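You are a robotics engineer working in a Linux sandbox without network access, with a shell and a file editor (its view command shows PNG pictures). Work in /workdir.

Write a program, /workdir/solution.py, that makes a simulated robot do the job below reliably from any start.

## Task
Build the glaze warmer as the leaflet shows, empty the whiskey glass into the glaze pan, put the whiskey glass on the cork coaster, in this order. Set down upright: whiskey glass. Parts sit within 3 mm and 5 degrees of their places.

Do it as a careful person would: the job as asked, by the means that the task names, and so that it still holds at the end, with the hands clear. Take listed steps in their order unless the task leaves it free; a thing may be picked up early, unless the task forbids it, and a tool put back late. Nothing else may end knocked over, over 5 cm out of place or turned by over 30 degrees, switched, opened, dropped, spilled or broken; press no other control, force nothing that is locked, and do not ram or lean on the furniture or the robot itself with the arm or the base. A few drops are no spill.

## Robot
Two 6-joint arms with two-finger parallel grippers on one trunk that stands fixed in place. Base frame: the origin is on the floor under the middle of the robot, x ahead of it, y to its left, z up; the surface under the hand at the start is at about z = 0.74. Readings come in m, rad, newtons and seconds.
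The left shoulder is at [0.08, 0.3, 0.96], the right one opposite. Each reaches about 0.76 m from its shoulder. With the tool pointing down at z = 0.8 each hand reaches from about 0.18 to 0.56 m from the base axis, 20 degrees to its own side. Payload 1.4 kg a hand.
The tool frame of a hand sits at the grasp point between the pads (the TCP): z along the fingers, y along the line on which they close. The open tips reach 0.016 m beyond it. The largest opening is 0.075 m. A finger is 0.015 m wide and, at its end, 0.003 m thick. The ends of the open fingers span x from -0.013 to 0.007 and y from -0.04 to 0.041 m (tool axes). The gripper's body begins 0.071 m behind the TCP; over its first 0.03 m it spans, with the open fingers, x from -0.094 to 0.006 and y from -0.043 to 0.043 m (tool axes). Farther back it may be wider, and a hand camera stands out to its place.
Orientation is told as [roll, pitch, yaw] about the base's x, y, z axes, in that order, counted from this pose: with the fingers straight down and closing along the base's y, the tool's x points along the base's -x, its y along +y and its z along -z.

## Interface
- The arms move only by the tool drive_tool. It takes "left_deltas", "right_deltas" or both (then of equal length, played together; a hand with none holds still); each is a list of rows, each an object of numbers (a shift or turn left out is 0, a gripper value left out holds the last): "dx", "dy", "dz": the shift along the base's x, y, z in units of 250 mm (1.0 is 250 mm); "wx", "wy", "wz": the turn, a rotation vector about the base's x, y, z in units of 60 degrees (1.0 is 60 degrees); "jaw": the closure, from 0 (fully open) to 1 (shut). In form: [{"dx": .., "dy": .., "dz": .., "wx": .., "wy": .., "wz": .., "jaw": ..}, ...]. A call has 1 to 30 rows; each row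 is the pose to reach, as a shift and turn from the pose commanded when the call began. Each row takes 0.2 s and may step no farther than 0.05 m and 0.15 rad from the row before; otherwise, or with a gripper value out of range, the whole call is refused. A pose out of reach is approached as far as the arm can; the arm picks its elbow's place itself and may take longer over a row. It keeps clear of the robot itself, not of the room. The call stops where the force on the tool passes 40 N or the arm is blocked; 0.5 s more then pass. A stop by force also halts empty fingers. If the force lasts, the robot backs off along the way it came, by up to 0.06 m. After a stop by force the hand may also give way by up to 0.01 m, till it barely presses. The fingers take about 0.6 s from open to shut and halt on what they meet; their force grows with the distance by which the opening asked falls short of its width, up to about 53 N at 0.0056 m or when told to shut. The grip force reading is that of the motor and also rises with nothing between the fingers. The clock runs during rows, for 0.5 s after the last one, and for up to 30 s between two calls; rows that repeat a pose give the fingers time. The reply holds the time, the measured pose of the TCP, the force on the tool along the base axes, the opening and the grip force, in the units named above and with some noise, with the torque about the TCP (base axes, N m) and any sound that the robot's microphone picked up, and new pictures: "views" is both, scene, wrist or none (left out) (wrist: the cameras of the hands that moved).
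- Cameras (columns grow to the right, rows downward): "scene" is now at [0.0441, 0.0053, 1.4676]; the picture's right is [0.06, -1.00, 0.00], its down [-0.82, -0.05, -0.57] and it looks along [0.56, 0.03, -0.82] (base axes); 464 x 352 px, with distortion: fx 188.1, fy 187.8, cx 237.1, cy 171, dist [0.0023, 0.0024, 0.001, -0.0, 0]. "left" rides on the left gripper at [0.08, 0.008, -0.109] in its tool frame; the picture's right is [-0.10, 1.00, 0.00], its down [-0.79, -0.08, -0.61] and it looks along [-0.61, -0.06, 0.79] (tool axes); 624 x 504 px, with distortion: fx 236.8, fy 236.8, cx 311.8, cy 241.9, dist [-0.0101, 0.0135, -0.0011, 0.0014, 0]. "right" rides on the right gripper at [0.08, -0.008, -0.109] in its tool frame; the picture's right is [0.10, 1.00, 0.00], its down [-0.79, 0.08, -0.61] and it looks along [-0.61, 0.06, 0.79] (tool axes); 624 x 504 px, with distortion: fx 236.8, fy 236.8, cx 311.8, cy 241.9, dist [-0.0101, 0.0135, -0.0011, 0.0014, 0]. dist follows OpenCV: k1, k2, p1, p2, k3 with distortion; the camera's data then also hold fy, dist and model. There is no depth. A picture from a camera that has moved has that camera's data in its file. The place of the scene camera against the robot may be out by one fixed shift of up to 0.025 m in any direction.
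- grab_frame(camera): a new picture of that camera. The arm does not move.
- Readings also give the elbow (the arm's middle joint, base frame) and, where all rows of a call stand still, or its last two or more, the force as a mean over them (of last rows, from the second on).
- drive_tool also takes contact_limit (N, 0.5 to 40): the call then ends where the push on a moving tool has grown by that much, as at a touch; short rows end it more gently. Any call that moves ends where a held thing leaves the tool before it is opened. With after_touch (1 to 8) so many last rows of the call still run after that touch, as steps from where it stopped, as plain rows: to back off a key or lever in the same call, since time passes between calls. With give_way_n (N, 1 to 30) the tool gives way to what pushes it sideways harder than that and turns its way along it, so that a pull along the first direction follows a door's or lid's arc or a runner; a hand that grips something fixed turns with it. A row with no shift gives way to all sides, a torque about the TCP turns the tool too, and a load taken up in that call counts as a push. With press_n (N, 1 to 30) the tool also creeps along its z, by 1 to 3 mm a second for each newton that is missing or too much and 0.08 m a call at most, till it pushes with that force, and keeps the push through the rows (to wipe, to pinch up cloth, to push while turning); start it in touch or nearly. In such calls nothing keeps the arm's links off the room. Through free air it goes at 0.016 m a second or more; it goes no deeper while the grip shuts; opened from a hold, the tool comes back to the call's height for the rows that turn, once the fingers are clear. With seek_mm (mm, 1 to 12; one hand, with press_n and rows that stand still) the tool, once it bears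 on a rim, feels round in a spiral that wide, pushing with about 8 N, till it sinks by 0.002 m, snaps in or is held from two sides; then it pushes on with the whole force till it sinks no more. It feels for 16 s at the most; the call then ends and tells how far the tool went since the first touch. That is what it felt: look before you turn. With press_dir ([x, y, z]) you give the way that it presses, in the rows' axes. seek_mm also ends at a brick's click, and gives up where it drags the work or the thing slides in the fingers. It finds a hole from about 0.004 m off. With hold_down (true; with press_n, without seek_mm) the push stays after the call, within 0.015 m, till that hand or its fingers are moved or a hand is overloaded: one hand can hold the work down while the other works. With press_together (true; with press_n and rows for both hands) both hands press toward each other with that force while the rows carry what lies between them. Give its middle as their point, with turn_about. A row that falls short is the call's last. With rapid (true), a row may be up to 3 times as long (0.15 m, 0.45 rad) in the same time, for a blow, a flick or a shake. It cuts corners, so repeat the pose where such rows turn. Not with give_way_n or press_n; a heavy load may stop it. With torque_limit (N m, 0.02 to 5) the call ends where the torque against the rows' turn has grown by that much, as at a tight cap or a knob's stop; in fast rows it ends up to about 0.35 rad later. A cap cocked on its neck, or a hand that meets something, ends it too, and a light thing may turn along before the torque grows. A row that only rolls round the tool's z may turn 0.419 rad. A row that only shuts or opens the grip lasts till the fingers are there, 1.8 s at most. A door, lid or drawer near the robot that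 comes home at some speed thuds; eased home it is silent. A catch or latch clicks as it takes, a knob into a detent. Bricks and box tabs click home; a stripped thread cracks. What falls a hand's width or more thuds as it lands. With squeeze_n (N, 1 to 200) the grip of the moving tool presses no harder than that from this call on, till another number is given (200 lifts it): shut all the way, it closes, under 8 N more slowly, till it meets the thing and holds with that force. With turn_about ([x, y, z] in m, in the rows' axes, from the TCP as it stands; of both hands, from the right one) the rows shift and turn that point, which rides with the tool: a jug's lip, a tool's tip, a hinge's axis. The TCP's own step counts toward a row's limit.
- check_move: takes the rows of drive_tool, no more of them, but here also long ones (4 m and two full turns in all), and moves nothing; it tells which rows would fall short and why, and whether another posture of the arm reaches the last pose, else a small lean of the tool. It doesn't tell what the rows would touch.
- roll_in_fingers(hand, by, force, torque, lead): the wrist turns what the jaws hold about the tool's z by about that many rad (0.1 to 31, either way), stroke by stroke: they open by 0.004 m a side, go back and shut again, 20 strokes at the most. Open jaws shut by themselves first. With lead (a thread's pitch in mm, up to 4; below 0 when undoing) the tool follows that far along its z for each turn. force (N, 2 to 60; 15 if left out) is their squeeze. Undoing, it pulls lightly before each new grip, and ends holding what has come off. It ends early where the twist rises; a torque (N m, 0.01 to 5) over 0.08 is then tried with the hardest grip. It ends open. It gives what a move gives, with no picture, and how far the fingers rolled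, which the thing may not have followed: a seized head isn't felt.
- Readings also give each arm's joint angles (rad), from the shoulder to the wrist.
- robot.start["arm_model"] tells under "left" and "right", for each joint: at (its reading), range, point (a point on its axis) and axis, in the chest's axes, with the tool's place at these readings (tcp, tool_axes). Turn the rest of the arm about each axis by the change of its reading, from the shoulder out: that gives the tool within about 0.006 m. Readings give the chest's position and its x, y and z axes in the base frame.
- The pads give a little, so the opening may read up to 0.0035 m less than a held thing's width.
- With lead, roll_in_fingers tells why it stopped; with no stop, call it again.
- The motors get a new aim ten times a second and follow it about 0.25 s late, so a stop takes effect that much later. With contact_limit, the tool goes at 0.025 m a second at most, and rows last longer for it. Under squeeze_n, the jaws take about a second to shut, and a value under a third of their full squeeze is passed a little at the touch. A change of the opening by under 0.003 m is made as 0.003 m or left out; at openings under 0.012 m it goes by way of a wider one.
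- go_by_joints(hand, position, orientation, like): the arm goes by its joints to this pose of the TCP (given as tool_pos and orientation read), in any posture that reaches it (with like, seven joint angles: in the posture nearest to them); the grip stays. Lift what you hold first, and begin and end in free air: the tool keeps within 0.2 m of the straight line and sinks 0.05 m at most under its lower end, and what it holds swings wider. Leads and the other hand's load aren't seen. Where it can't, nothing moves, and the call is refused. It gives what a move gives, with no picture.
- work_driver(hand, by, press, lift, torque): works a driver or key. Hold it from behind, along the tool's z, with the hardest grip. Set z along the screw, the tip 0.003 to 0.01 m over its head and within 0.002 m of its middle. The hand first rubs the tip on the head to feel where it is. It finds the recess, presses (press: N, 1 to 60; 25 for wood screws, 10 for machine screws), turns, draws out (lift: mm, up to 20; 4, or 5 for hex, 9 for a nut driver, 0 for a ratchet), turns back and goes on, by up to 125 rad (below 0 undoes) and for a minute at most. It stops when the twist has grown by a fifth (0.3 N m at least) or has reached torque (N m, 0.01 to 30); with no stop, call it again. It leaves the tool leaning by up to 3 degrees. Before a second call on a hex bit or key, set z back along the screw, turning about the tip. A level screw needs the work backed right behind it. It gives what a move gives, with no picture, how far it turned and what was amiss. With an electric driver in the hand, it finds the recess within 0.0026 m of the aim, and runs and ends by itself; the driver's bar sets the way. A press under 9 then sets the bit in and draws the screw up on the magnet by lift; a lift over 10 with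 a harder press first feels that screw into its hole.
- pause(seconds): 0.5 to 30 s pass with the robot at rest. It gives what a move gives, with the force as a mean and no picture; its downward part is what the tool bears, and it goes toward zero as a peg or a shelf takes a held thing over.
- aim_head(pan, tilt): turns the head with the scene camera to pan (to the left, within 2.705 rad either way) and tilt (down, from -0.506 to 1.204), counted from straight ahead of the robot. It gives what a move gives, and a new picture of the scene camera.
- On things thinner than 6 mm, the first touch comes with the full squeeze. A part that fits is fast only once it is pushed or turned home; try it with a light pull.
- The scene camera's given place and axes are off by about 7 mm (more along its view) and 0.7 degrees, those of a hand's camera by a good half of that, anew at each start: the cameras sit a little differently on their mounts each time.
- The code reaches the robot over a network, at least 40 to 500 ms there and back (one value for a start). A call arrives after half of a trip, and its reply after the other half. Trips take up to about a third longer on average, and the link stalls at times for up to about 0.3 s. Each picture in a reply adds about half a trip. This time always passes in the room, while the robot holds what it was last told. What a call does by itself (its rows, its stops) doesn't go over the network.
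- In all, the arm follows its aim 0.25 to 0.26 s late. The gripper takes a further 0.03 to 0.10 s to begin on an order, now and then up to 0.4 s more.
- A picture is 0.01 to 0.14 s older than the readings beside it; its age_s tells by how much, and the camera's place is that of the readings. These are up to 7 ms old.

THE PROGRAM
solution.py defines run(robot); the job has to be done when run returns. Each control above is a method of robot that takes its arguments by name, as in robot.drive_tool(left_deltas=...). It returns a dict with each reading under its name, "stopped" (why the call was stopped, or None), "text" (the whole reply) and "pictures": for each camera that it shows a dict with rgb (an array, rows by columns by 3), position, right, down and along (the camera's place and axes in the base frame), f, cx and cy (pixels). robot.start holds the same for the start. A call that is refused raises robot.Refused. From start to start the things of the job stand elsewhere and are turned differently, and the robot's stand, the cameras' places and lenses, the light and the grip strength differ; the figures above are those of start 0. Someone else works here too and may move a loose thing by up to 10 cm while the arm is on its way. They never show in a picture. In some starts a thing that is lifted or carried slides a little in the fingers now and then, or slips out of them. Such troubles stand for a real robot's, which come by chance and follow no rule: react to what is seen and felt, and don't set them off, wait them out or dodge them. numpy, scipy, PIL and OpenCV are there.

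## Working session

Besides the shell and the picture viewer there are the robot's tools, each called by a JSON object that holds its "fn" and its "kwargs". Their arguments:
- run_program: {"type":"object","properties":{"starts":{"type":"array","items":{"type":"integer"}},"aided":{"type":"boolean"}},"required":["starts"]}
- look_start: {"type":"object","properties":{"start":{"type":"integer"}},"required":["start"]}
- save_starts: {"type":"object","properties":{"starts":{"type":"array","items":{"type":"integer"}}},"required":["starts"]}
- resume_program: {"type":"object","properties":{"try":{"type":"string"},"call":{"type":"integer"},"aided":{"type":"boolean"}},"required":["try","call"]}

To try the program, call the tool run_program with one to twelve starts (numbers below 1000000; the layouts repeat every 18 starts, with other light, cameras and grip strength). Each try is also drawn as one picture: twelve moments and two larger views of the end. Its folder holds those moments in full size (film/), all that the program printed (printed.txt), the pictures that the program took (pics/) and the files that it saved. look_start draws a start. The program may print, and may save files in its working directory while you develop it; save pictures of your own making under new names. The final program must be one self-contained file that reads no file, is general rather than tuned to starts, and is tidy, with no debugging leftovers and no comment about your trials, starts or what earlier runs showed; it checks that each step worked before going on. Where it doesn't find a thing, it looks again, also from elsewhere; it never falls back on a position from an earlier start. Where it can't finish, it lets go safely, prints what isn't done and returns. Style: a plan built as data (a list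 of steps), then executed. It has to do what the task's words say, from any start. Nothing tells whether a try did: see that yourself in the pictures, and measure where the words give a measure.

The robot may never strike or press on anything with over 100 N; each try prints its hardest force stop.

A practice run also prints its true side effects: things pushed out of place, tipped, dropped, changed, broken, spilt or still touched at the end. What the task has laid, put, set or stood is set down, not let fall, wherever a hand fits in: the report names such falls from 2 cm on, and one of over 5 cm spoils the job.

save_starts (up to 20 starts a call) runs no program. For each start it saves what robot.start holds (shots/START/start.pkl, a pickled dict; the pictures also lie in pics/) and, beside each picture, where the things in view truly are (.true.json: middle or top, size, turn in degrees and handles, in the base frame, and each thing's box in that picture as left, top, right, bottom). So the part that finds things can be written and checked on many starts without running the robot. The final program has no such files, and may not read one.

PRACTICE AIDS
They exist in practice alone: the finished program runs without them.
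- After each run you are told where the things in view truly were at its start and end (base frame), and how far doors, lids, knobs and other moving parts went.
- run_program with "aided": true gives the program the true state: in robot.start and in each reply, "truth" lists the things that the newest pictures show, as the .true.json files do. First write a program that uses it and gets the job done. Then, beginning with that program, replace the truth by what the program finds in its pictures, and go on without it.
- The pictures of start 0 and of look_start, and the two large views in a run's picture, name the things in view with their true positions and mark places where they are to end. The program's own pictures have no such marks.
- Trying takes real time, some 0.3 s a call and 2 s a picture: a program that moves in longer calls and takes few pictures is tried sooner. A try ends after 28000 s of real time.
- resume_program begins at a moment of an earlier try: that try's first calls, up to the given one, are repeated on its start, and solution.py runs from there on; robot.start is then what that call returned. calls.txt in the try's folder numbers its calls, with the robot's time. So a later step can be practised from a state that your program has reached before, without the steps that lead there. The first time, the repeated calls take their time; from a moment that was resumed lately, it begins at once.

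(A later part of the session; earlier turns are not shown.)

```bash
cd /workdir; cat src/60_bench.py; cat src/30_vision.py
```

```text
# ------------------------------------------------------------------------------------------ bench

FIXED = ("board", "rack")
BOARD_HALF = np.array([0.170, 0.280])
SHAPES = {"board": board_shape, "rack": rack_shape, "base": base_shape, "plate": plate_shape,
          "near frame": frame_shape, "far frame": frame_shape, "can": can_shape, "pan": pan_shape,
          "glass": glass_shape, "coaster": coaster_shape}

# Where the board holds the kit, from the middle of its top.
KIT = {"board": pose(), "base": pose((0.060, 0, 0)), "plate": pose((0.070, -0.185, RAIL_HEIGHT)),
       "rack": upright((-0.110, -0.180, 0), np.pi / 2),
       "near frame": upright((-0.134, -0.180, RACK_HEIGHT), np.pi / 2),
       "far frame": upright((-0.086, -0.180, RACK_HEIGHT), np.pi / 2)}


# Radius of the foot of each round thing.
FEET = {"pan": 0.051, "can": 0.027, "glass": 0.024, "coaster": 0.042}

# A side frame about its middle, and the four ways in which it looks the same.
FROM_MIDDLE = pose(-UP * FRAME_HEIGHT / 2)
FLIPS = inverse(FROM_MIDDLE) @ pose(R=turn(np.pi * np.vstack([np.zeros(3), np.eye(3)]))) @ FROM_MIDDLE
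FRAME_SLOTS = [pose((0, side * PEG_ACROSS, BASE_HEIGHT)) for side in (1, -1)]


# A side frame on its face, with its middle at the origin.
LYING = pose(R=turn(np.pi / 2 * X_AXIS)) @ FROM_MIDDLE


def tumbles(name):
    """Attitudes of a fallen thing, by spin and by tilt, and the numbers of the tilts next to each."""
    rest, most, spins = pose(), 180, [0]
    if "frame" in name:
        rest, most, spins = LYING, 80, range(0, 180, 10)
    elif name == "plate":
        most, spins = 65, range(0, 180, 9)
    index = np.arange(200)
    tilt = np.arccos(1 - index / 99.5)
    tilts = turn(times(tilt, circle(0, 1, 200)[0][index * 77 % 200]))[tilt <= most * DEG]
    neighbours = np.argsort(-tilts[..., 2] @ tilts[..., 2].T)[:, 1:7]
    return tilts @ axes(spun(pose(), spins) @ rest)[:, None], neighbours


class Bench:
    """The things in front of the robot, as far as they have been found."""

    def __init__(self):
        self.things = {name: Thing(name, shape()) for name, shape in SHAPES.items()}
        self.table = Thing("table", block_shape((0.15, -1, 0.7), (1.2, 1, TABLE_Z)), pose())
        self.trunk = Thing("trunk", trunk_shape(), pose())
        self.leaflet = Thing("leaflet", block_shape((0.185, -0.26, -0.012), (0.42, 0.26, 0.26)))
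        self.headroom = Thing("headroom", block_shape((-0.26, -0.38, 0), (0.2, 0.46, 0.09)))
        self.mounted = {}

    def __getitem__(self, name):
        return self.things[name]

    @property
    def scenery(self):
        return [thing for thing in self.things.values() if thing.pose is not None]

    @property
    def obstacles(self):
        return self.scenery + [self.table, self.trunk, self.leaflet]

    @property
    def lost(self):
        return [thing for thing in self.things.values() if thing.pose is None]

    def mount(self, thing, support):
        self.mounted[thing] = support, inverse(support.pose) @ thing.pose

    def move(self, thing, where):
        """Notes a thing's new pose; what is mounted on it goes along."""
        thing.pose = where
        for part, (support, place) in self.mounted.items():
            if support is thing:
                part.pose = where @ place

    def lay_kit(self, board):
        self.leaflet.pose = self.headroom.pose = board
        for name, place in KIT.items():
            self[name].pose = board @ place

    def find_kit(self, shot):
        """Looks for the board and its base in a picture of the scene camera."""
        kit = Thing("kit", board_shape())
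        kit.shape.edges = np.vstack([kit.shape.edges, carry_edges(KIT["base"], self["base"].shape.edges)])
        places = grid(np.array([0.45, 0, BOARD_Z]), 0.2, 0.3, 0.006)
        stated, found = shot.pose, []
        for board in likely_poses([shot], kit, spun(pose(places), [-6, -3, 0, 3, 6]), 3, blur=1.0):
            kit.pose, shot.pose = board, stated
            fit = fit_edges(shot, [shot], [kit], (), spread(0.015, 0.8 * DEG))
            seen = stated @ inverse(shot.pose) @ board
            found.append((fit, upright(np.r_[origin(seen)[:2], BOARD_Z], yaw_of(seen))))
        fit, board = max(found, key=lambda f: f[0].matched)
        self.lay_kit(board)
        return fit.holds(0.35, 60)

    def nearest_edge(self, places):
        """The way out over the board's nearest edge, and how far beyond that edge each place is."""
        local = carry(inverse(self["board"].pose), places)
        beyond = np.abs(local[..., :2]) - BOARD_HALF
        return (np.eye(3)[beyond.argmax(-1)] * np.sign(local)) @ axes(self["board"].pose).T, beyond.max(-1)

    def resting_poses(self, places, foot):
        """How a round foot may rest at places on the board's plane: on it, on the table, or on both."""
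        places = places[np.minimum(self.leaflet.distance(places), self["rack"].distance(places)) > foot - 0.01]
        out, beyond = self.nearest_edge(places)
        overhang = np.clip(beyond, 0, foot)
        slope = np.arcsin((BOARD_Z - TABLE_Z) / (foot + overhang))
        leaning = pose(places - times(slope * overhang, UP), turn(times(slope, np.cross(UP, out))))
        return np.concatenate([pose(places[beyond < 0.012]), leaning[(beyond > -0.015) & (beyond < foot)],
                               pose(places[beyond > foot - 0.006] + UP * (TABLE_Z - BOARD_Z))])

    def heights(self, places):
        """How high the known things reach at each place."""
        levels = np.arange(TABLE_Z, TABLE_Z + 0.18, 0.002)
        points = places[:, None] * [1, 1, 0] + times(levels, UP)
        return np.max([np.where(thing.distance(points) < 0.001, levels, TABLE_Z).max(1) for thing in self.scenery], 0)

    def fallen_poses(self, thing, middle, reach, pitch=0.007):
        """Poses near a place in which a fallen thing lies on the others and cannot tip any lower."""
        skin, (attitudes, neighbours) = thing.shape.skin(0.01), tumbles(thing.name)
        centre, cells = (skin.min(0) + skin.max(0)) / 2, np.rint(np.array(reach) / pitch).astype(int)
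        margin = 1 + int(norm(skin - centre).max() / pitch)
        places = grid(middle * [1, 1, 0], *cells * pitch, pitch)
        ground = self.heights(grid(middle, *(cells + margin) * pitch, pitch)).reshape(2 * (cells[::-1] + margin) + 1)
        ground = np.lib.stride_tricks.sliding_window_view(ground.astype(np.float32), 2 * cells[::-1] + 1)

        def height_of_centre(R):
            points = ((skin - centre) @ R.T).astype(np.float32)
            column, row = np.rint(points[:, :2].T / pitch).astype(int) + margin
            return (ground[row, column] - points[:, 2, None, None]).max(0).ravel()

        poses = []
        for tilts in attitudes:
            z = np.array([height_of_centre(R) for R in tilts])
            tilt, place = np.nonzero(z < z[neighbours].min(1) + 0.002)
            poses.append(pose(places[place] + times(z[tilt, place], UP), tilts[tilt]) @ pose(-centre))
        return np.concatenate(poses)

    def free_spots(self, thing):
        """Poses where a thing could rest level and clear of the others, the nearest first."""
        foot, board = FEET.get(thing.name, 0.055), self["board"].pose
        places = grid(np.array([0, 0.14, 0]), 0.17 - foot, 0.27, 0.025)
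        beyond = np.abs(places[:, 1]) - BOARD_HALF[1]
        places[beyond > 0, 2] = TABLE_Z - BOARD_Z
        spots = pose(carry(board, places[np.abs(beyond) > foot + 0.005]))
        spots = spun(spots, [yaw_of(thing.pose) / DEG] if thing.name in ("can", "glass") else range(0, 360, 30))
        if "frame" in thing.name:
            spots = shifted(spots @ LYING, UP * 0.004) @ FLIPS[int(thing.pose[2, 1] < 0)]
        skin = carry(spots, thing.shape.skin())
        others = [other for other in self.scenery + [self.leaflet] if other is not thing and other.name != "board"]
        spots = spots[np.min([other.distance(skin).min(1) for other in others], axis=0) > 0.02]
        return spots[np.argsort(effort(twist_between(thing.pose, spots) * [1, 1, 1, 0.2, 0.2, 0.2]))]

    def refit(self, thing, shots, shift=0.004, rise=0.001, tilt=0.5 * DEG, spin=2 * DEG):
        """Fits a thing near where it is thought to be."""
        return fit_edges(thing, shots, [thing], self.scenery, spread([shift, shift, rise], [tilt, tilt, spin]))

    def follow(self, thing, shots, least=0.0, **doubts):
        """Follows a thing that has shifted, from a least size on only where that fits clearly better; gives the fit."""
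        before = thing.pose
        fit = self.refit(thing, shots, **doubts)
        after, thing.pose = thing.pose, before
        moved = fit.holds(0.62, 25) and norm(fit.twist[:3]) + 0.05 * norm(fit.twist[3:]) > least
        if moved and least:
            moved = fit.share > self.refit(thing, shots, 0.0002, 0.0002, 0.05 * DEG, 0.1 * DEG).share + 0.15
        self.move(thing, after if moved else before)
        return fit

    def guesses(self, thing, shots, middle, reach):
        """Likely poses for a thing, the usual ones first, each with the doubt about its height and tilt."""
        probe = Thing(thing.name, bowl_shape() if thing.name == "pan" else thing.shape)
        board = self["board"].pose

        def best(poses, count, blur, rise, tilt):
            for probe.pose in likely_poses(shots, probe, poses, count, blur):
                self.refit(probe, shots, rise=rise, tilt=max(tilt, 0.15 * min(tilt_of(probe.pose), 0.3)), spin=tilt)
                if thing.name == "pan":
                    probe.pose = likely_poses(shots, thing, spun(probe.pose, range(0, 360, 3)), 1)[0]
                yield probe.pose, min(rise, 0.003), min(tilt, 3 * DEG)

        if thing.name in FEET:
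            poses = self.resting_poses(grid(middle, *reach, 0.004), FEET[thing.name])
            yield from best(poses, 8, 1.5, 0.001, 0.3 * DEG)
        elif thing.name == "base":
            poses = spun(pose(grid(middle, *reach, 0.007), axes(thing.last_pose)), range(-42, 43, 6))
            yield from best(poses, 4, 2.5, 0.001, 0.3 * DEG)
        elif thing.name == "plate":
            yield from [(board @ KIT["plate"], 0.002, tilt * DEG) for tilt in (0.3, 3)]
        else:
            for lean, slot in itertools.product((0, -15, 15, -30, 30), ("near frame", "far frame")):
                yield board @ KIT[slot] @ pose(R=turn(lean * DEG * X_AXIS)), 0.002, 4 * DEG
        if thing.last_pose is not None and thing.name not in ("base", "glass", "coaster"):
            yield from best(self.fallen_poses(probe, middle, reach), 8, 2.5, 0.006, 7 * DEG)

    def search(self, thing, shots, middle, reach):
        """Looks for a lost thing within reach (along x and y) of a place on the board's plane."""
        others = [other for other in self.scenery if other.name not in FIXED and other not in self.mounted
                  and not (other.name == "base" and thing.last_pose is not None)]
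        found = []
        for number, (thing.pose, rise, tilt) in enumerate(self.guesses(thing, shots, middle, reach)):
            fit = self.refit(thing, shots, rise=rise, tilt=tilt, spin=3 * DEG)
            where, thing.pose = thing.pose, None
            skin = carry(where, thing.shape.skin())
            if fit.holds(0.57, 35) and all(other.distance(skin).min() > -0.0035 for other in others):
                found.append((fit, where))
            if number > 0 and any(fit.holds(0.72, 60) for fit, _ in found):
                break
        if found:
            self.move(thing, max(found, key=lambda f: f[0].share * f[0].matched)[1])


# ----------------------------------------------------------------------------------------- vision

def white_balanced(rgb):
    """The picture with its palest bright parts made grey and given a set brightness."""
    pixels = rgb[::4, ::4].reshape(-1, 3).astype(np.float32)
    pixels = pixels[pixels.mean(1) >= np.percentile(pixels.mean(1), 70)]
    warmth = (pixels[:, 0] - pixels[:, 2]) / (pixels.sum(1) + 1)
    white = np.median(pixels[warmth <= np.percentile(warmth, 30)], axis=0)
    return rgb.astype(np.float32) * (220 / np.maximum(white, 60))


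class Shot:
    """A picture with its lens and the best known pose of its camera."""

    def __init__(self, picture):
        self.image = white_balanced(np.asarray(picture["rgb"]))
        self.pose = pose(picture["position"], orthonormal(np.c_[picture["right"], picture["down"], picture["along"]]))
        self.focal = np.array([picture["f"], picture.get("fy", picture["f"])])
        self.centre = np.array([picture["cx"], picture["cy"]])
        self.lens = np.array(picture.get("dist", np.zeros(5)), float)
        self.size = np.array(self.image.shape[1::-1])
        self.covered = np.zeros(self.image.shape[:2], np.uint8)
        self.in_front = []
        self.sure = False

    @property
    def eye(self):
        return origin(self.pose)

    def project(self, points):
        v = (points - self.eye) @ axes(self.pose)
        depth = np.maximum(v[..., 2], 1e-3)
        x, y = np.clip(v[..., 0] / depth, -3, 3), np.clip(v[..., 1] / depth, -3, 3)
        k1, k2, p1, p2, k3 = self.lens
        r = np.minimum(x * x + y * y, 4)
        gain = 1 + r * (k1 + r * (k2 + r * k3))
        flat = np.stack([x * gain + 2 * p1 * x * y + p2 * (r + 2 * x * x),
                         y * gain + 2 * p2 * x * y + p1 * (r + 2 * y * y)], -1)
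        return flat * self.focal + self.centre

    def shows(self, pixels):
        inside = ((pixels > 3) & (pixels < self.size - 4)).all(-1)
        index = np.clip(np.rint(pixels), 0, self.size - 1).astype(int)
        return inside & (self.covered[index[..., 1], index[..., 0]] == 0)

    def cover_gripper(self, tool, side, opening):
        """Leaves out the pixels that the hand's own fingers and body take up."""
        body = np.array([[0.005, y, -0.060] for y in (-0.05, 0.05)])
        for outline in (*finger_outlines(side, opening), body):
            pixels = self.project(carry(tool, outline))
            down = pixels[[0, -1]] * [1, 0] + [0, self.size[1]]
            cv2.fillPoly(self.covered, [np.rint(np.vstack([pixels, down[::-1]])).astype(np.int32)], 1)
        self.covered = cv2.dilate(self.covered, np.ones((7, 7), np.uint8))

    def normals(self, edges, at):
        """Pixels of the edge samples at these points and the unit normals that point inwards."""
        pixels = self.project(at)
        along = unit(self.project(at + 1e-4 * edges[..., ALONG]) - pixels)
        normal = along[..., ::-1] * [-1, 1]
        inward = self.project(at + 1e-4 * edges[..., INWARD]) - pixels
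        return pixels, normal * np.where((normal * inward).sum(-1) < 0, -1, 1)[..., None]

    def visible_edges(self, things, scenery=()):
        """The things' edge samples that face the camera and that nothing hides; foreshortened ones count less."""
        tables = []
        for thing in things:
            eye = carry(inverse(thing.pose), self.eye)
            edges = thing.shape.edges_from(eye)
            view = unit(eye - edges[:, AT])
            edges[:, WEIGHT] *= np.minimum(norm(np.cross(view, edges[:, ALONG])) / 0.55, 1) ** 3
            edges = edges[((view * edges[:, FACE]).sum(1) > 0.08) & ((view * edges[:, OTHER_FACE]).sum(1) > 0)]
            edges = carry_edges(thing.pose, edges[~thing.shape.hides(edges[:, AT], eye, -0.0025, thing.shape.shading)])
            edges = edges[self.shows(self.project(edges[:, AT]))]
            for other in [*scenery, *self.in_front]:
                if other is not thing and other.pose is not None and len(edges):
                    back = inverse(other.pose)
                    points = carry(back, edges[:, AT])
                    touching = other.shape.distance(points) < 0.003
                    margin = np.where(touching, -0.0015, 0.002)[:, None]
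                    edges = edges[~other.shape.hides(points, carry(back, self.eye), margin)]
            tables.append(edges)
        return np.vstack(tables)

    def colours(self, pixels):
        pixels = pixels.astype(np.float32)
        return cv2.remap(self.image, pixels[..., 0], pixels[..., 1], cv2.INTER_LINEAR,
                         borderMode=cv2.BORDER_REPLICATE)

    def contrast_across(self, edges, pixels, normals, reach):
        """The wanted contrast at each half pixel along each normal, from -reach to reach."""
        middle = pixels[:, None] + normals[:, None] * np.arange(-reach - 1, reach + 1.1, 0.5)[:, None]
        along = (normals[:, ::-1] * [-1, 1])[:, None]
        profile = sum(self.colours(middle + k * along) for k in (-1, 0, 1)) / 3
        return contrast(profile[:, 4:] - profile[:, :-4], edges[:, None, COLOUR]) * self.shows(middle[:, 2:-2])

    def pixel_rates(self, at, normals, pivot):
        """How far each sample moves along its normal per unit of a twist about the pivot."""
        moves = self.project(at[:, None] + 1e-5 * np.eye(3)) - self.project(at)[:, None]
        rates = (moves * normals[:, None]).sum(-1) / 1e-5
        return np.c_[rates, np.cross(at - pivot, rates)]


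def contrast(change, colour):
    return np.where(colour.any(-1), (change * colour).sum(-1), norm(change) / 1.7)


def nearest_edges(strength, reach):
    """Offset of the best matching edge along each normal, and how clear that edge is (0 to 1)."""
    offsets, middle = np.arange(-reach, reach + 0.1, 0.5), strength[:, 1:-1]
    peaks = (middle >= strength[:, :-2]) & (middle > strength[:, 2:]) & (middle > 4)
    merit = peaks * np.sqrt(np.abs(middle)) * np.exp(-(offsets[1:-1] / reach) ** 2)
    best, rows = merit.argmax(1) + 1, np.arange(len(strength))
    a, b, c = (strength[rows, best + k] for k in (-1, 0, 1))
    offset = offsets[best] + np.clip(0.25 * (a - c) / np.minimum(a - 2 * b + c, -1e-6), -0.25, 0.25)
    return offset, peaks.any(1) * np.clip(b / 12, 0, 1)


class Fit:
    """A twist found in pictures, its covariance, and the weight of edges in view and matched."""

    def __init__(self, twist, covariance, in_view=0.0, matched=0.0):
        self.twist, self.covariance, self.in_view, self.matched = twist, covariance, in_view, matched

    @property
    def share(self):
        return self.matched / max(self.in_view, 1e-9)

    @property
    def merit(self):
        return 1.3 * self.matched - 0.3 * self.in_view

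    def holds(self, share=0.5, matched=15):
        return self.share >= share and self.matched >= matched

    def fails(self, share=0.35):
        """Whether the thing should show well and does not."""
        return self.in_view > 30 and self.share < share


def fit_edges(mover, shots, things, scenery, prior):
    """Moves one thing, or the camera of one shot, until the edges lie on those in the pictures."""
    start, sign = mover.pose, -1 if isinstance(mover, Shot) else 1
    stiffness = np.linalg.inv(prior)

    def sample(twist, reach):
        mover.pose = nudged(start, twist)
        parts = [(np.zeros(0), np.zeros((0, 6)), np.zeros((0, 4 * reach + 1)))]
        for shot in shots:
            edges = shot.visible_edges(things, scenery)
            if len(edges):
                pixels, normals = shot.normals(edges, edges[:, AT])
                parts.append((edges[:, WEIGHT], sign * shot.pixel_rates(edges[:, AT], normals, origin(mover.pose)),
                              shot.contrast_across(edges, pixels, normals, reach)))
        return [np.concatenate(column) for column in zip(*parts)]

    def refine(twist):
        result = Fit(twist, prior)
        for reach in (4, 3, 2, 2):
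            worth, rates, strength = sample(twist, reach)
            if len(worth) < 6:
                return Fit(twist, prior)
            offset, clarity = nearest_edges(strength, reach)
            step = np.zeros(6)
            for _ in range(4):
                weight = worth * clarity / (1 + ((offset - rates @ step) * 3 / reach) ** 2) ** 2
                information = rates.T @ (rates * weight[:, None]) + stiffness
                step = np.linalg.solve(information, rates.T @ (weight * offset) - stiffness @ twist)
            twist = twist + step
            close = np.exp(-((offset - rates @ step) / 1.1) ** 4) * clarity
            result = Fit(twist, np.linalg.inv(information), worth.sum(), close @ worth)
        return result

    best, root = refine(np.zeros(6)), np.linalg.cholesky(prior)
    for scale in (1, 0.5, 0.25):
        twists, wander = likely_twists(sample, best.twist * (scale < 1), scale * root)
        best = max([best, *map(refine, twists)], key=lambda fit: fit.merit - 0.5 * fit.twist @ stiffness @ fit.twist)
        if wander < 6:
            break
    mover.pose = nudged(start, best.twist)
    return best


def likely_twists(sample, centre, root):
    """Starting points for a fit, from draws round a twist, and how many pixels those draws wander."""
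    rates = (sample(centre, 1)[1] @ root).astype(np.float32)
    if len(rates) < 6:
        return [], 0
    wander = float(np.sqrt(np.mean((rates ** 2).sum(1))))
    reach = int(np.clip(4 * wander, 6, 90))
    worth, _, strength = sample(centre, reach)
    merit = (np.sqrt(np.clip(strength / 40, 0, 1)) * worth[:, None]).astype(np.float32)
    rng = np.random.default_rng(0)
    draws, width = rng.normal(0, 1.3, (2500, 6)), 0.35
    while True:
        blurred = cv2.GaussianBlur(merit, (0, 1), max(1.0, 2 * width * wander))
        index = np.clip(2 * (draws @ rates.T + reach) + 0.5, 0, 4 * reach).astype(int)
        score = blurred[np.arange(len(worth)), index].sum(1) - 0.15 * (draws ** 2).sum(1)
        draws = draws[np.argsort(-score)]
        if width * wander < 0.5:
            break
        draws = np.repeat(draws[:100], 15, axis=0) + rng.normal(0, 0.8 * width, (1500, 6))
        width *= 0.65
    picks = []
    for draw in draws[:400]:
        if len(picks) < 3 and all(np.sqrt(np.mean((rates @ (draw - p)) ** 2)) > 1.2 for p in picks):
            picks.append(draw)
    return [centre + root @ draw for draw in picks], wander


def edge_votes(shot, thing, poses, blur):
    """For a thing at poses that are close and turned alike: the contrast on its edges, and their weight."""
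    middle = poses[len(poses) // 2]
    edges = shot.visible_edges([Thing(thing.name, thing.shape, middle)])
    edges = edges[::1 + len(edges) // 70 * (len(poses) > 1)]
    if not len(edges):
        return np.zeros((2, len(poses)))
    normals = blur * shot.normals(edges, edges[:, AT])[1]
    pixels = shot.project(edges[:, AT] + (origin(poses) - origin(middle))[:, None])
    across, along = (contrast(shot.colours(pixels + step) - shot.colours(pixels - step), edges[:, COLOUR])
                     for step in (normals, normals[:, ::-1] * [-1, 1]))
    votes, weight = np.clip((across - 0.5 * np.abs(along)) / 25, 0, 1), edges[:, WEIGHT] * shot.shows(pixels)
    if thing.shape.tint is not None:
        inside = shot.colours(pixels + 2 * normals)
        votes *= np.clip(inside @ thing.shape.tint / (0.1 * inside.sum(-1) + 5), 0, 1)
    return np.array([(votes * weight).sum(1), weight.sum(1)])


def likely_poses(shots, thing, poses, count, blur=1.5):
    """The best few of the given poses for a thing, well apart."""
    cells = np.floor((origin(poses) - origin(poses).min(0))[:, :2] / max(0.06, 0.025 * blur ** 2))
    kinds = np.c_[cells, np.round(axes(poses).reshape(-1, 9) / 0.035)] + 0.0
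    _, group, sizes = np.unique(kinds, axis=0, return_inverse=True, return_counts=True)
    tally = np.zeros((2, len(poses)))
    for members in np.split(np.argsort(group.ravel(), kind="stable"), np.cumsum(sizes)[:-1]):
        tally[:, members] = sum(edge_votes(shot, thing, poses[members], blur) for shot in shots)
    score = tally[0] / (tally[1] + 0.3 * tally[1].max() + 1e-9)
    found = []
    for _ in range(count):
        found.append(poses[score.argmax()])
        score[norm(origin(poses) - origin(found[-1])) < 0.02] = -1
    return found


def spun(T, degrees):
    """Poses turned about their own upright axis by each of the angles."""
    return (T[..., None, :, :] @ upright(yaw=np.array(degrees) * DEG)).reshape(-1, 4, 4)


def grid(centre, half_x, half_y, pitch):
    x, y = np.meshgrid(np.arange(-half_x, half_x + 1e-9, pitch), np.arange(-half_y, half_y + 1e-9, pitch))
    return centre + np.c_[x.ravel(), y.ravel(), np.zeros(x.size)]
```

```bash
cd /workdir; cat src/50_arm.py; cat src/40_kinematics.py
```

```text
# ------------------------------------------------------------------------------------------- arms

ROW_KEYS = ("dx", "dy", "dz", "wx", "wy", "wz")
ROW_UNITS = np.repeat([0.25, np.pi / 3], 3)
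VESSELS = ("pan", "glass")
BRISK, STEADY, POURING, GENTLE = 0.04, 0.022, 0.012, 0.008
STIFFNESS = np.array([80, 90, 80, 28, 28, 28])
BEYOND_CHANCE = np.array([0.004, 0.004, 0.005, 0.012, 0.012, 0.012])

# A dying wiggle of all joints, which lets each come to rest in the middle of its friction.
WIGGLE = np.outer(np.linspace(1, 0, 12) * (-1) ** np.arange(12), [10, 20, -18, 18, 18, 15]) / 1000


class Trouble(Exception):
    """A step did not work out."""


def effort(twists):
    return np.maximum(norm(twists[..., :3]), 0.33 * norm(twists[..., 3:]))


def shortfall(value, wanted):
    return np.clip(1 - value / wanted, 0, None) ** 2


def paced(path, pace):
    """Poses along a path, at most a pace apart and closer at its ends."""
    steps = twist_between(path[:-1], path[1:])
    covered = np.r_[0, np.cumsum(effort(steps) + 1e-9)]
    count = int(covered[-1] / pace) + (3 if covered[-1] > pace else 1)
    speed = np.minimum(1, (1 + np.minimum(np.arange(count), np.arange(count)[::-1])) / 3)
    index = np.interp(np.cumsum(speed) / speed.sum() * covered[-1], covered, np.arange(len(path)))
    whole = np.minimum(index.astype(int), len(steps) - 1)
    return nudged(path[whole], steps[whole] * (index - whole)[:, None])


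class Arm:
    """One arm with its camera. All poses given to it are true ones, not readings."""

    def __init__(self, robot, name):
        self.robot, self.name, self.side = robot, name, 1 if name == "left" else -1
        self.chain = Chain(robot.start["arm_model"][name], np.array(robot.start["chest position"]))
        self.calibration = Calibration(self.chain)
        self.load, self.load_in_tool, self.grips = None, None, None
        self.read(robot.start)
        self.aim = self.reading
        self.lens = Shot(robot.start["pictures"][name])
        self.lens.pose = inverse(self.reading) @ self.lens.pose
        fingers = Thing("fingers", fingers_shape(self.side, self.opening), pose())
        fit_edges(self.lens, [self.lens], [fingers], (), spread(0.0035, 0.0035))
        self.lens.cover_gripper(pose(), self.side, self.opening)

    def read(self, reply):
        R = Rotation.from_euler("xyz", reply[self.name + "_orientation"]).as_matrix() @ FINGERS_DOWN
        self.reading = pose(reply[self.name + "_tool_pos"], R)
        self.angles = self.chain.solve(self.reading)
        self.opening = reply[self.name + "_opening"]
        self.force = np.array(reply[self.name + "_contact_force"])

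    @property
    def tool(self):
        return self.calibration.tool(self.angles)

    @property
    def aimed_at(self):
        return self.calibration.tool(self.chain.solve(self.aim))

    @property
    def body(self):
        return self.body_at(self.tool, self.opening)

    def body_at(self, tool, opening):
        """The arm and hand as a thing in the room."""
        angles, hand = self.chain.solve(tool), np.vstack(hand_balls(opening))
        joints = self.chain.joints(angles)
        links = np.vstack([np.linspace(a, b, 7) for a, b in zip(joints, joints[1:])])
        balls = [np.c_[links, np.full(len(links), 0.045)], np.c_[self.chain.balls(angles), ARM_RADII],
                 np.c_[carry(tool, hand[:, :3]), hand[:, 3] + 0.004]]
        return Thing(self.name + " arm", Balls(np.vstack(balls)), pose())

    def send(self, aims, opening=None, **options):
        """Drives through poses given as readings."""
        rows = [dict(zip(ROW_KEYS, map(float, twist / ROW_UNITS))) for twist in twist_between(self.aim, np.array(aims))]
        if opening is not None:
            rows = [dict(row, jaw=float(np.clip(1 - opening / WIDEST, 0, 1))) for row in rows]
        before = self.reading
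        try:
            reply = self.robot.drive_tool(**{self.name + "_deltas": rows}, **options)
        except self.robot.Refused as refusal:
            raise Trouble(f"a move of the {self.name} hand was refused: {refusal}") from refusal
        self.read(reply)
        self.aim = self.reading if reply["stopped"] else aims[-1]
        self.calibration.age(effort(twist_between(before, self.reading)))
        self.place_load()
        if reply["stopped"]:
            raise Trouble(f"the {self.name} hand was stopped: {reply['stopped']}")
        return reply

    def place_load(self):
        if self.load:
            self.load.pose = self.tool @ self.load_in_tool

    def hold(self, thing, grip=None):
        """Notes what the fingers hold, and how."""
        self.load, self.load_in_tool = thing, None if thing is None else inverse(grip)
        self.place_load()

    @property
    def has_grip(self):
        return abs(self.opening - self.grips.width) < 0.003 + 0.04 * self.grips.width

    def tool_for(self, load_pose):
        return load_pose @ inverse(self.load_in_tool)

    def follow(self, path, pace, **options):
        """Takes the tool along a path from where it is."""
        aims = self.chain.forward(self.calibration.angles_for(np.array(path)))
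        aims = paced(np.array([self.aim, *aims]), pace)
        for first in range(0, len(aims), 30):
            self.send(aims[first:first + 30], **options)

    def rise(self, by, pace=GENTLE):
        self.follow([shifted(self.aimed_at, UP * by)], pace)

    def ease(self, target, push=0.0, wiggle=1.0):
        """A short move that ends in a wiggle, pushing down by so many newtons more than before."""
        start, end = self.chain.solve(self.aim), self.calibration.angles_for(target)
        aim = self.chain.forward(end)
        rise = (self.chain.forward(end + 1e-5 * np.eye(6))[:, 2, 3] - aim[2, 3]) / 1e-5
        share = np.minimum(np.arange(1, len(WIGGLE) + 1) / 5, 1)
        self.send(self.chain.forward(start + times(share, end - push * rise / STIFFNESS - start) + wiggle * WIGGLE))
        self.aim = aim

    def settle(self, target, tolerance, wiggle=1.0):
        """Brings the tool to rest on a target in free air; later moves allow for a miss that may recur."""
        for _ in range(3):
            self.ease(target, wiggle=wiggle)
            miss = twist_between(self.aim, self.reading)
            self.aim = nudged(self.aim, miss * np.clip(np.abs(miss) / BEYOND_CHANCE, 0.5, 1))
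            error = twist_between(self.tool, target)
            if norm(error[:3] * [1, 1, 0.5]) + 0.03 * norm(error[3:]) < tolerance:
                break

    def set_fingers(self, opening, **options):
        self.send([self.aim] * 2, opening, **options)

    def grasp(self, grips):
        self.grips = grips
        self.set_fingers(0, squeeze_n=grips.squeeze)

    def shoot(self):
        shot = Shot(self.send([self.aim], views="wrist")["pictures"][self.name])
        shot.pose = self.tool @ self.lens.pose
        shot.cover_gripper(self.tool, self.side, self.opening)
        return shot

    def calibrate(self, shot, landmarks, scenery):
        """Corrects the shot's pose, and the arm's calibration with it, from things at known places."""
        rates, tries = self.calibration.rates(self.angles, self.lens.pose), []
        for doubt in (0, 2.5):
            covariance = self.calibration.widened(doubt)
            fit = fit_edges(shot, [shot], landmarks, scenery, rates @ covariance @ rates.T)
            shot.pose = self.tool @ self.lens.pose
            tries.append((fit.share - 0.04 * doubt, fit, covariance))
            if fit.holds(0.78) or fit.in_view < 15:
                break
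        _, fit, covariance = max(tries, key=lambda t: t[0])
        shot.sure = fit.holds(0.65)
        if shot.sure:
            self.calibration.learn(rates, fit, covariance)
        shot.pose = self.tool @ self.lens.pose
        self.place_load()

    def slack(self, tools):
        return self.chain.slack(self.calibration.angles_for(tools))

    def gaps(self, tools, opening, obstacles, gripped=None, load_in_tool=None):
        """For each tool pose: how far each obstacle is from the arm, and from the fingers with their load."""
        fingers, body = hand_balls(opening)
        if load_in_tool is not None:
            skin = carry(load_in_tool, gripped.shape.skin())
            fingers = np.vstack([fingers, np.c_[skin, np.zeros(len(skin))]])
        links = self.chain.balls(self.chain.solve(tools))
        points = np.concatenate([links, carry(tools, np.vstack([body, fingers])[:, :3])], -2)
        radii = np.r_[ARM_RADII, body[:, 3], fingers[:, 3]]
        gaps = []
        for thing in obstacles:
            body_gaps, finger_gaps = np.split(thing.distance(points) - radii, [-len(fingers)], axis=-1)
            gaps.append([body_gaps.min(-1) + (thing is gripped and load_in_tool is not None),
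                         finger_gaps.min(-1) + (thing is gripped)])
        return np.moveaxis(gaps, -1, 0)

    def swing(self, a, b):
        """Poses from a to b that swing about the shoulder and keep an upright load upright."""
        ends = np.array([a, b])
        out = origin(ends) - self.chain.shoulder
        bearing = np.arctan2(out[:, 1], out[:, 0])
        heading = bearing + wrap(heading_of(ends) - bearing)
        rest = turn(times(heading, -UP)) @ axes(ends)
        share = np.linspace(0, 1, 2 + int(effort(twist_between(a, b)) / 0.012))
        bearing, heading, radius, z = (np.interp(share, [0, 1], v)
                                       for v in (bearing, heading, norm(out[:, :2]), out[:, 2]))
        R = turn(times(heading, UP)) @ turn(times(share, turn_vector(rest[1] @ rest[0].T))) @ rest[0]
        return pose(self.chain.shoulder + np.c_[radius * np.cos(bearing), radius * np.sin(bearing), z], R)

    def glide(self, a, b):
        """Poses from a to b on which all joints turn evenly."""
        start, end = self.calibration.angles_for(np.array([a, b]))
        return self.calibration.tool(np.linspace(start, end, 2 + int(np.abs(end - start).max() / 0.03)))

    def route(self, start, end, obstacles, opening):
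        """The shortest path that keeps well clear of the obstacles, or None."""
        def moved(T, z, pull):
            inward = unit((self.chain.shoulder - origin(T)) * [1, 1, 0])
            return shifted(T, UP * (z - T[2, 3]) + pull * inward)

        def cost(path):
            gaps, slack = self.gaps(path, opening, obstacles, self.load, self.load_in_tool), self.slack(path)
            least = np.minimum(0.005, np.minimum(gaps[0], gaps[-1]) - 0.001)
            if (gaps < least).any() or slack.min() < min(0.04, slack[0] - 0.02, slack[-1] - 0.02):
                return np.inf
            crowding = 1 + 60 * shortfall(gaps, 0.035).sum((1, 2)) + 20 * shortfall(slack, 0.15)
            return effort(twist_between(path[:-1], path[1:])) @ crowding[1:]

        top = max(start[2, 3], end[2, 3])
        plain = [[]] + [[moved(start, top + rise, pull), moved(end, top + rise, pull)]
                        for rise in (0, 0.03, 0.06, 0.10) for pull in (0, 0.06)]
        rng = np.random.default_rng(0)
        roundabout = [[moved(T, top + rng.uniform(-0.03, 0.16), rng.uniform(-0.1, 0.15)) for T in (start, end)]
                      for _ in range(60)]
        ways = [self.swing] if self.load and self.load.name in VESSELS else [self.swing, self.glide]
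        for choices, way in itertools.product((plain, roundabout), ways):
            paths = [np.concatenate([way(a, b) for a, b in zip([start, *via], [*via, end])]) for via in choices]
            costs = [cost(path) for path in paths]
            if min(costs) < np.inf:
                return paths[np.argmin(costs)]
        return None


# ------------------------------------------------------------------------------------- kinematics

JOINTS = [0, 1, 3, 4, 5, 6]
ARM_RADII = np.array([0.045, 0.045, 0.045, 0.036, 0.036, 0.036])


class Chain:
    """An arm as its motors tell it: a swivel, three joints in one upright plane, a swing and a roll.

    Its angles are zero with all links pointing straight up and the swing and roll in their middle.
    """

    def __init__(self, model, chest):
        points = np.array(model["point"])[JOINTS] + chest
        axis = unit(np.array(model["axis"])[JOINTS])
        wrist = points[5] + axis[5] * ((points[4] - points[5]) @ axis[5])
        tool = pose(np.array(model["tcp"]) + chest, orthonormal(np.array(model["tool_axes"]).T))
        self.shoulder = np.r_[points[0, :2], points[1, 2]]
        self.outset = norm(points[1] - self.shoulder)
        self.lengths = norm(np.diff([*points[1:4], wrist], axis=0))
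        self.wrist_in_tool = carry(inverse(tool), wrist)
        sense = np.sign((axis * [UP, Y_AXIS, Y_AXIS, Y_AXIS, -X_AXIS, -UP]).sum(1))
        travel = (np.array(model["range"]).T - model["at"])[:, JOINTS]
        self.limits = self.solve(tool) + np.sort(sense * travel, axis=0)

    def joints(self, angles):
        """Where the shoulder, the elbow, the end of the forearm and the wrist are."""
        out = np.stack([np.cos(angles[..., :1]), np.sin(angles[..., :1]), 0 * angles[..., :1]], -1)
        pitch = np.cumsum(angles[..., 1:4], -1)[..., None]
        links = self.lengths[:, None] * (np.sin(pitch) * out + np.cos(pitch) * UP)
        return self.shoulder + np.cumsum(np.concatenate([self.outset * out, links], -2), -2)

    def balls(self, angles):
        """Centres of balls, ARM_RADII wide, that fill the forearm and the swing motor beside the wrist."""
        _, elbow, end, wrist = np.moveaxis(self.joints(angles), -2, 0)
        across = np.stack([-np.sin(angles[..., 0]), np.cos(angles[..., 0]), 0 * angles[..., 0]], -1)
        ahead = np.cross(unit(wrist - end), across)
        forearm = [end + share * (elbow - end) for share in (0, 0.25, 0.5)]
        return np.stack(forearm + [(end + wrist) / 2 + 0.035 * ahead, wrist + 0.05 * ahead, wrist + 0.07 * ahead], -2)

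    def forward(self, angles):
        R = (turn(times(angles[..., 0], UP)) @ turn(times(angles[..., 1:4].sum(-1) - np.pi, Y_AXIS))
             @ turn(times(angles[..., 4], -X_AXIS)) @ turn(times(angles[..., 5], -UP)) @ FINGERS_DOWN)
        return pose(self.joints(angles)[..., 3, :] - R @ self.wrist_in_tool, R)

    def solve(self, tool):
        """Joint angles for a tool pose; out of reach, the elbow comes out stretched."""
        wrist = carry(tool, self.wrist_in_tool) - self.shoulder
        swivel = np.arctan2(wrist[..., 1], wrist[..., 0])
        R = turn(times(swivel, -UP)) @ axes(tool) @ FINGERS_DOWN
        pitch = np.arctan2(R[..., 0, 2], R[..., 2, 2]) + np.pi
        swing, roll = np.arcsin(np.clip(R[..., 1, 2], -1, 1)), -np.arctan2(R[..., 1, 0], R[..., 1, 1])
        upper, fore, last = self.lengths
        out, up = norm(wrist[..., :2]) - self.outset - last * np.sin(pitch), wrist[..., 2] - last * np.cos(pitch)
        elbow = np.arccos(np.clip((out ** 2 + up ** 2 - upper ** 2 - fore ** 2) / (2 * upper * fore), -1, 1))
        lift = np.arctan2(out, up) - np.arctan2(fore * np.sin(elbow), upper + fore * np.cos(elbow))
        return np.stack([swivel, lift, elbow, pitch - lift - elbow, swing, roll], -1)

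    def slack(self, angles):
        """How far the nearest joint is from its end, or the elbow or wrist from lining up."""
        ends = np.minimum(angles - self.limits[0], self.limits[1] - angles).min(-1)
        return np.minimum(ends, np.minimum(0.5 * (angles[..., 2] - 0.2), 1.35 - np.abs(angles[..., 4])))


class Calibration:
    """A Kalman filter for where the tool truly is at given joint readings.

    Its state holds joint offsets, a shift and tilt of the shoulder, a twist of the tool, the sag of
    shoulder and elbow, and a remainder that holds only near the present posture.
    """

    OFFSETS, SHOULDER, TOOL, SAG, LOCAL = slice(0, 6), slice(6, 12), slice(12, 18), slice(18, 20), slice(20, 26)
    LOCAL_SPREAD = np.r_[[0.0015] * 3, [0.003] * 3]

    def __init__(self, chain):
        self.chain = chain
        self.state = np.zeros(26)
        self.covariance = np.diag(np.r_[0.012, 0.012, 0.015, 0.035, 0.035, 0.035,
                                        0.014, 0.014, 0.005, 0.003, 0.003, 0.008,
                                        [0.0015] * 3, [0.003] * 3, 0.02, 0.03, self.LOCAL_SPREAD] ** 2)

    def tool(self, angles, state=None):
        state = self.state if state is None else state
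        joints = self.chain.joints(angles)
        levers = norm(joints[..., 3:, :2] - joints[..., :2, :2]) - [0.4, 0.25]
        angles = angles + state[..., self.OFFSETS] + (state[..., self.SAG] * levers) @ np.eye(6)[1:3]
        shoulder = pose(self.chain.shoulder)
        tool = nudged(shoulder, state[..., self.SHOULDER]) @ inverse(shoulder) @ self.chain.forward(angles)
        return nudged(tool @ nudged(pose(), state[..., self.TOOL]), state[..., self.LOCAL])

    def angles_for(self, target):
        """The joint readings that truly put the tool at a pose."""
        angles = self.chain.solve(target)
        for _ in range(3):
            angles = self.chain.solve(nudged(target, twist_between(self.tool(angles), self.chain.forward(angles))))
        return angles

    def rates(self, angles, mount):
        """Twist of the camera per unit of each state."""
        varied = self.tool(angles, self.state + 1e-5 * np.eye(len(self.state)))
        return twist_between(self.tool(angles) @ mount, varied @ mount).T / 1e-5

    def age(self, distance):
        """Forgets the local remainder as the hand moves on."""
        keep = np.ones(len(self.state))
        keep[self.LOCAL] = 0.97 * np.exp(-distance / 0.2)
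        self.state *= keep
        self.covariance *= np.outer(keep, keep)
        self.covariance[self.LOCAL, self.LOCAL] += np.diag((1 - keep[self.LOCAL] ** 2) * self.LOCAL_SPREAD ** 2)

    def widened(self, doubt):
        """The covariance with a larger doubt about the local remainder."""
        covariance = self.covariance.copy()
        covariance[self.LOCAL, self.LOCAL] += np.diag((doubt * self.LOCAL_SPREAD) ** 2)
        return covariance

    def learn(self, rates, fit, covariance):
        prior = rates @ covariance @ rates.T
        gain = covariance @ rates.T @ np.linalg.inv(prior)
        self.state = self.state + gain @ fit.twist
        self.covariance = covariance - gain @ (prior - fit.covariance) @ gain.T
```

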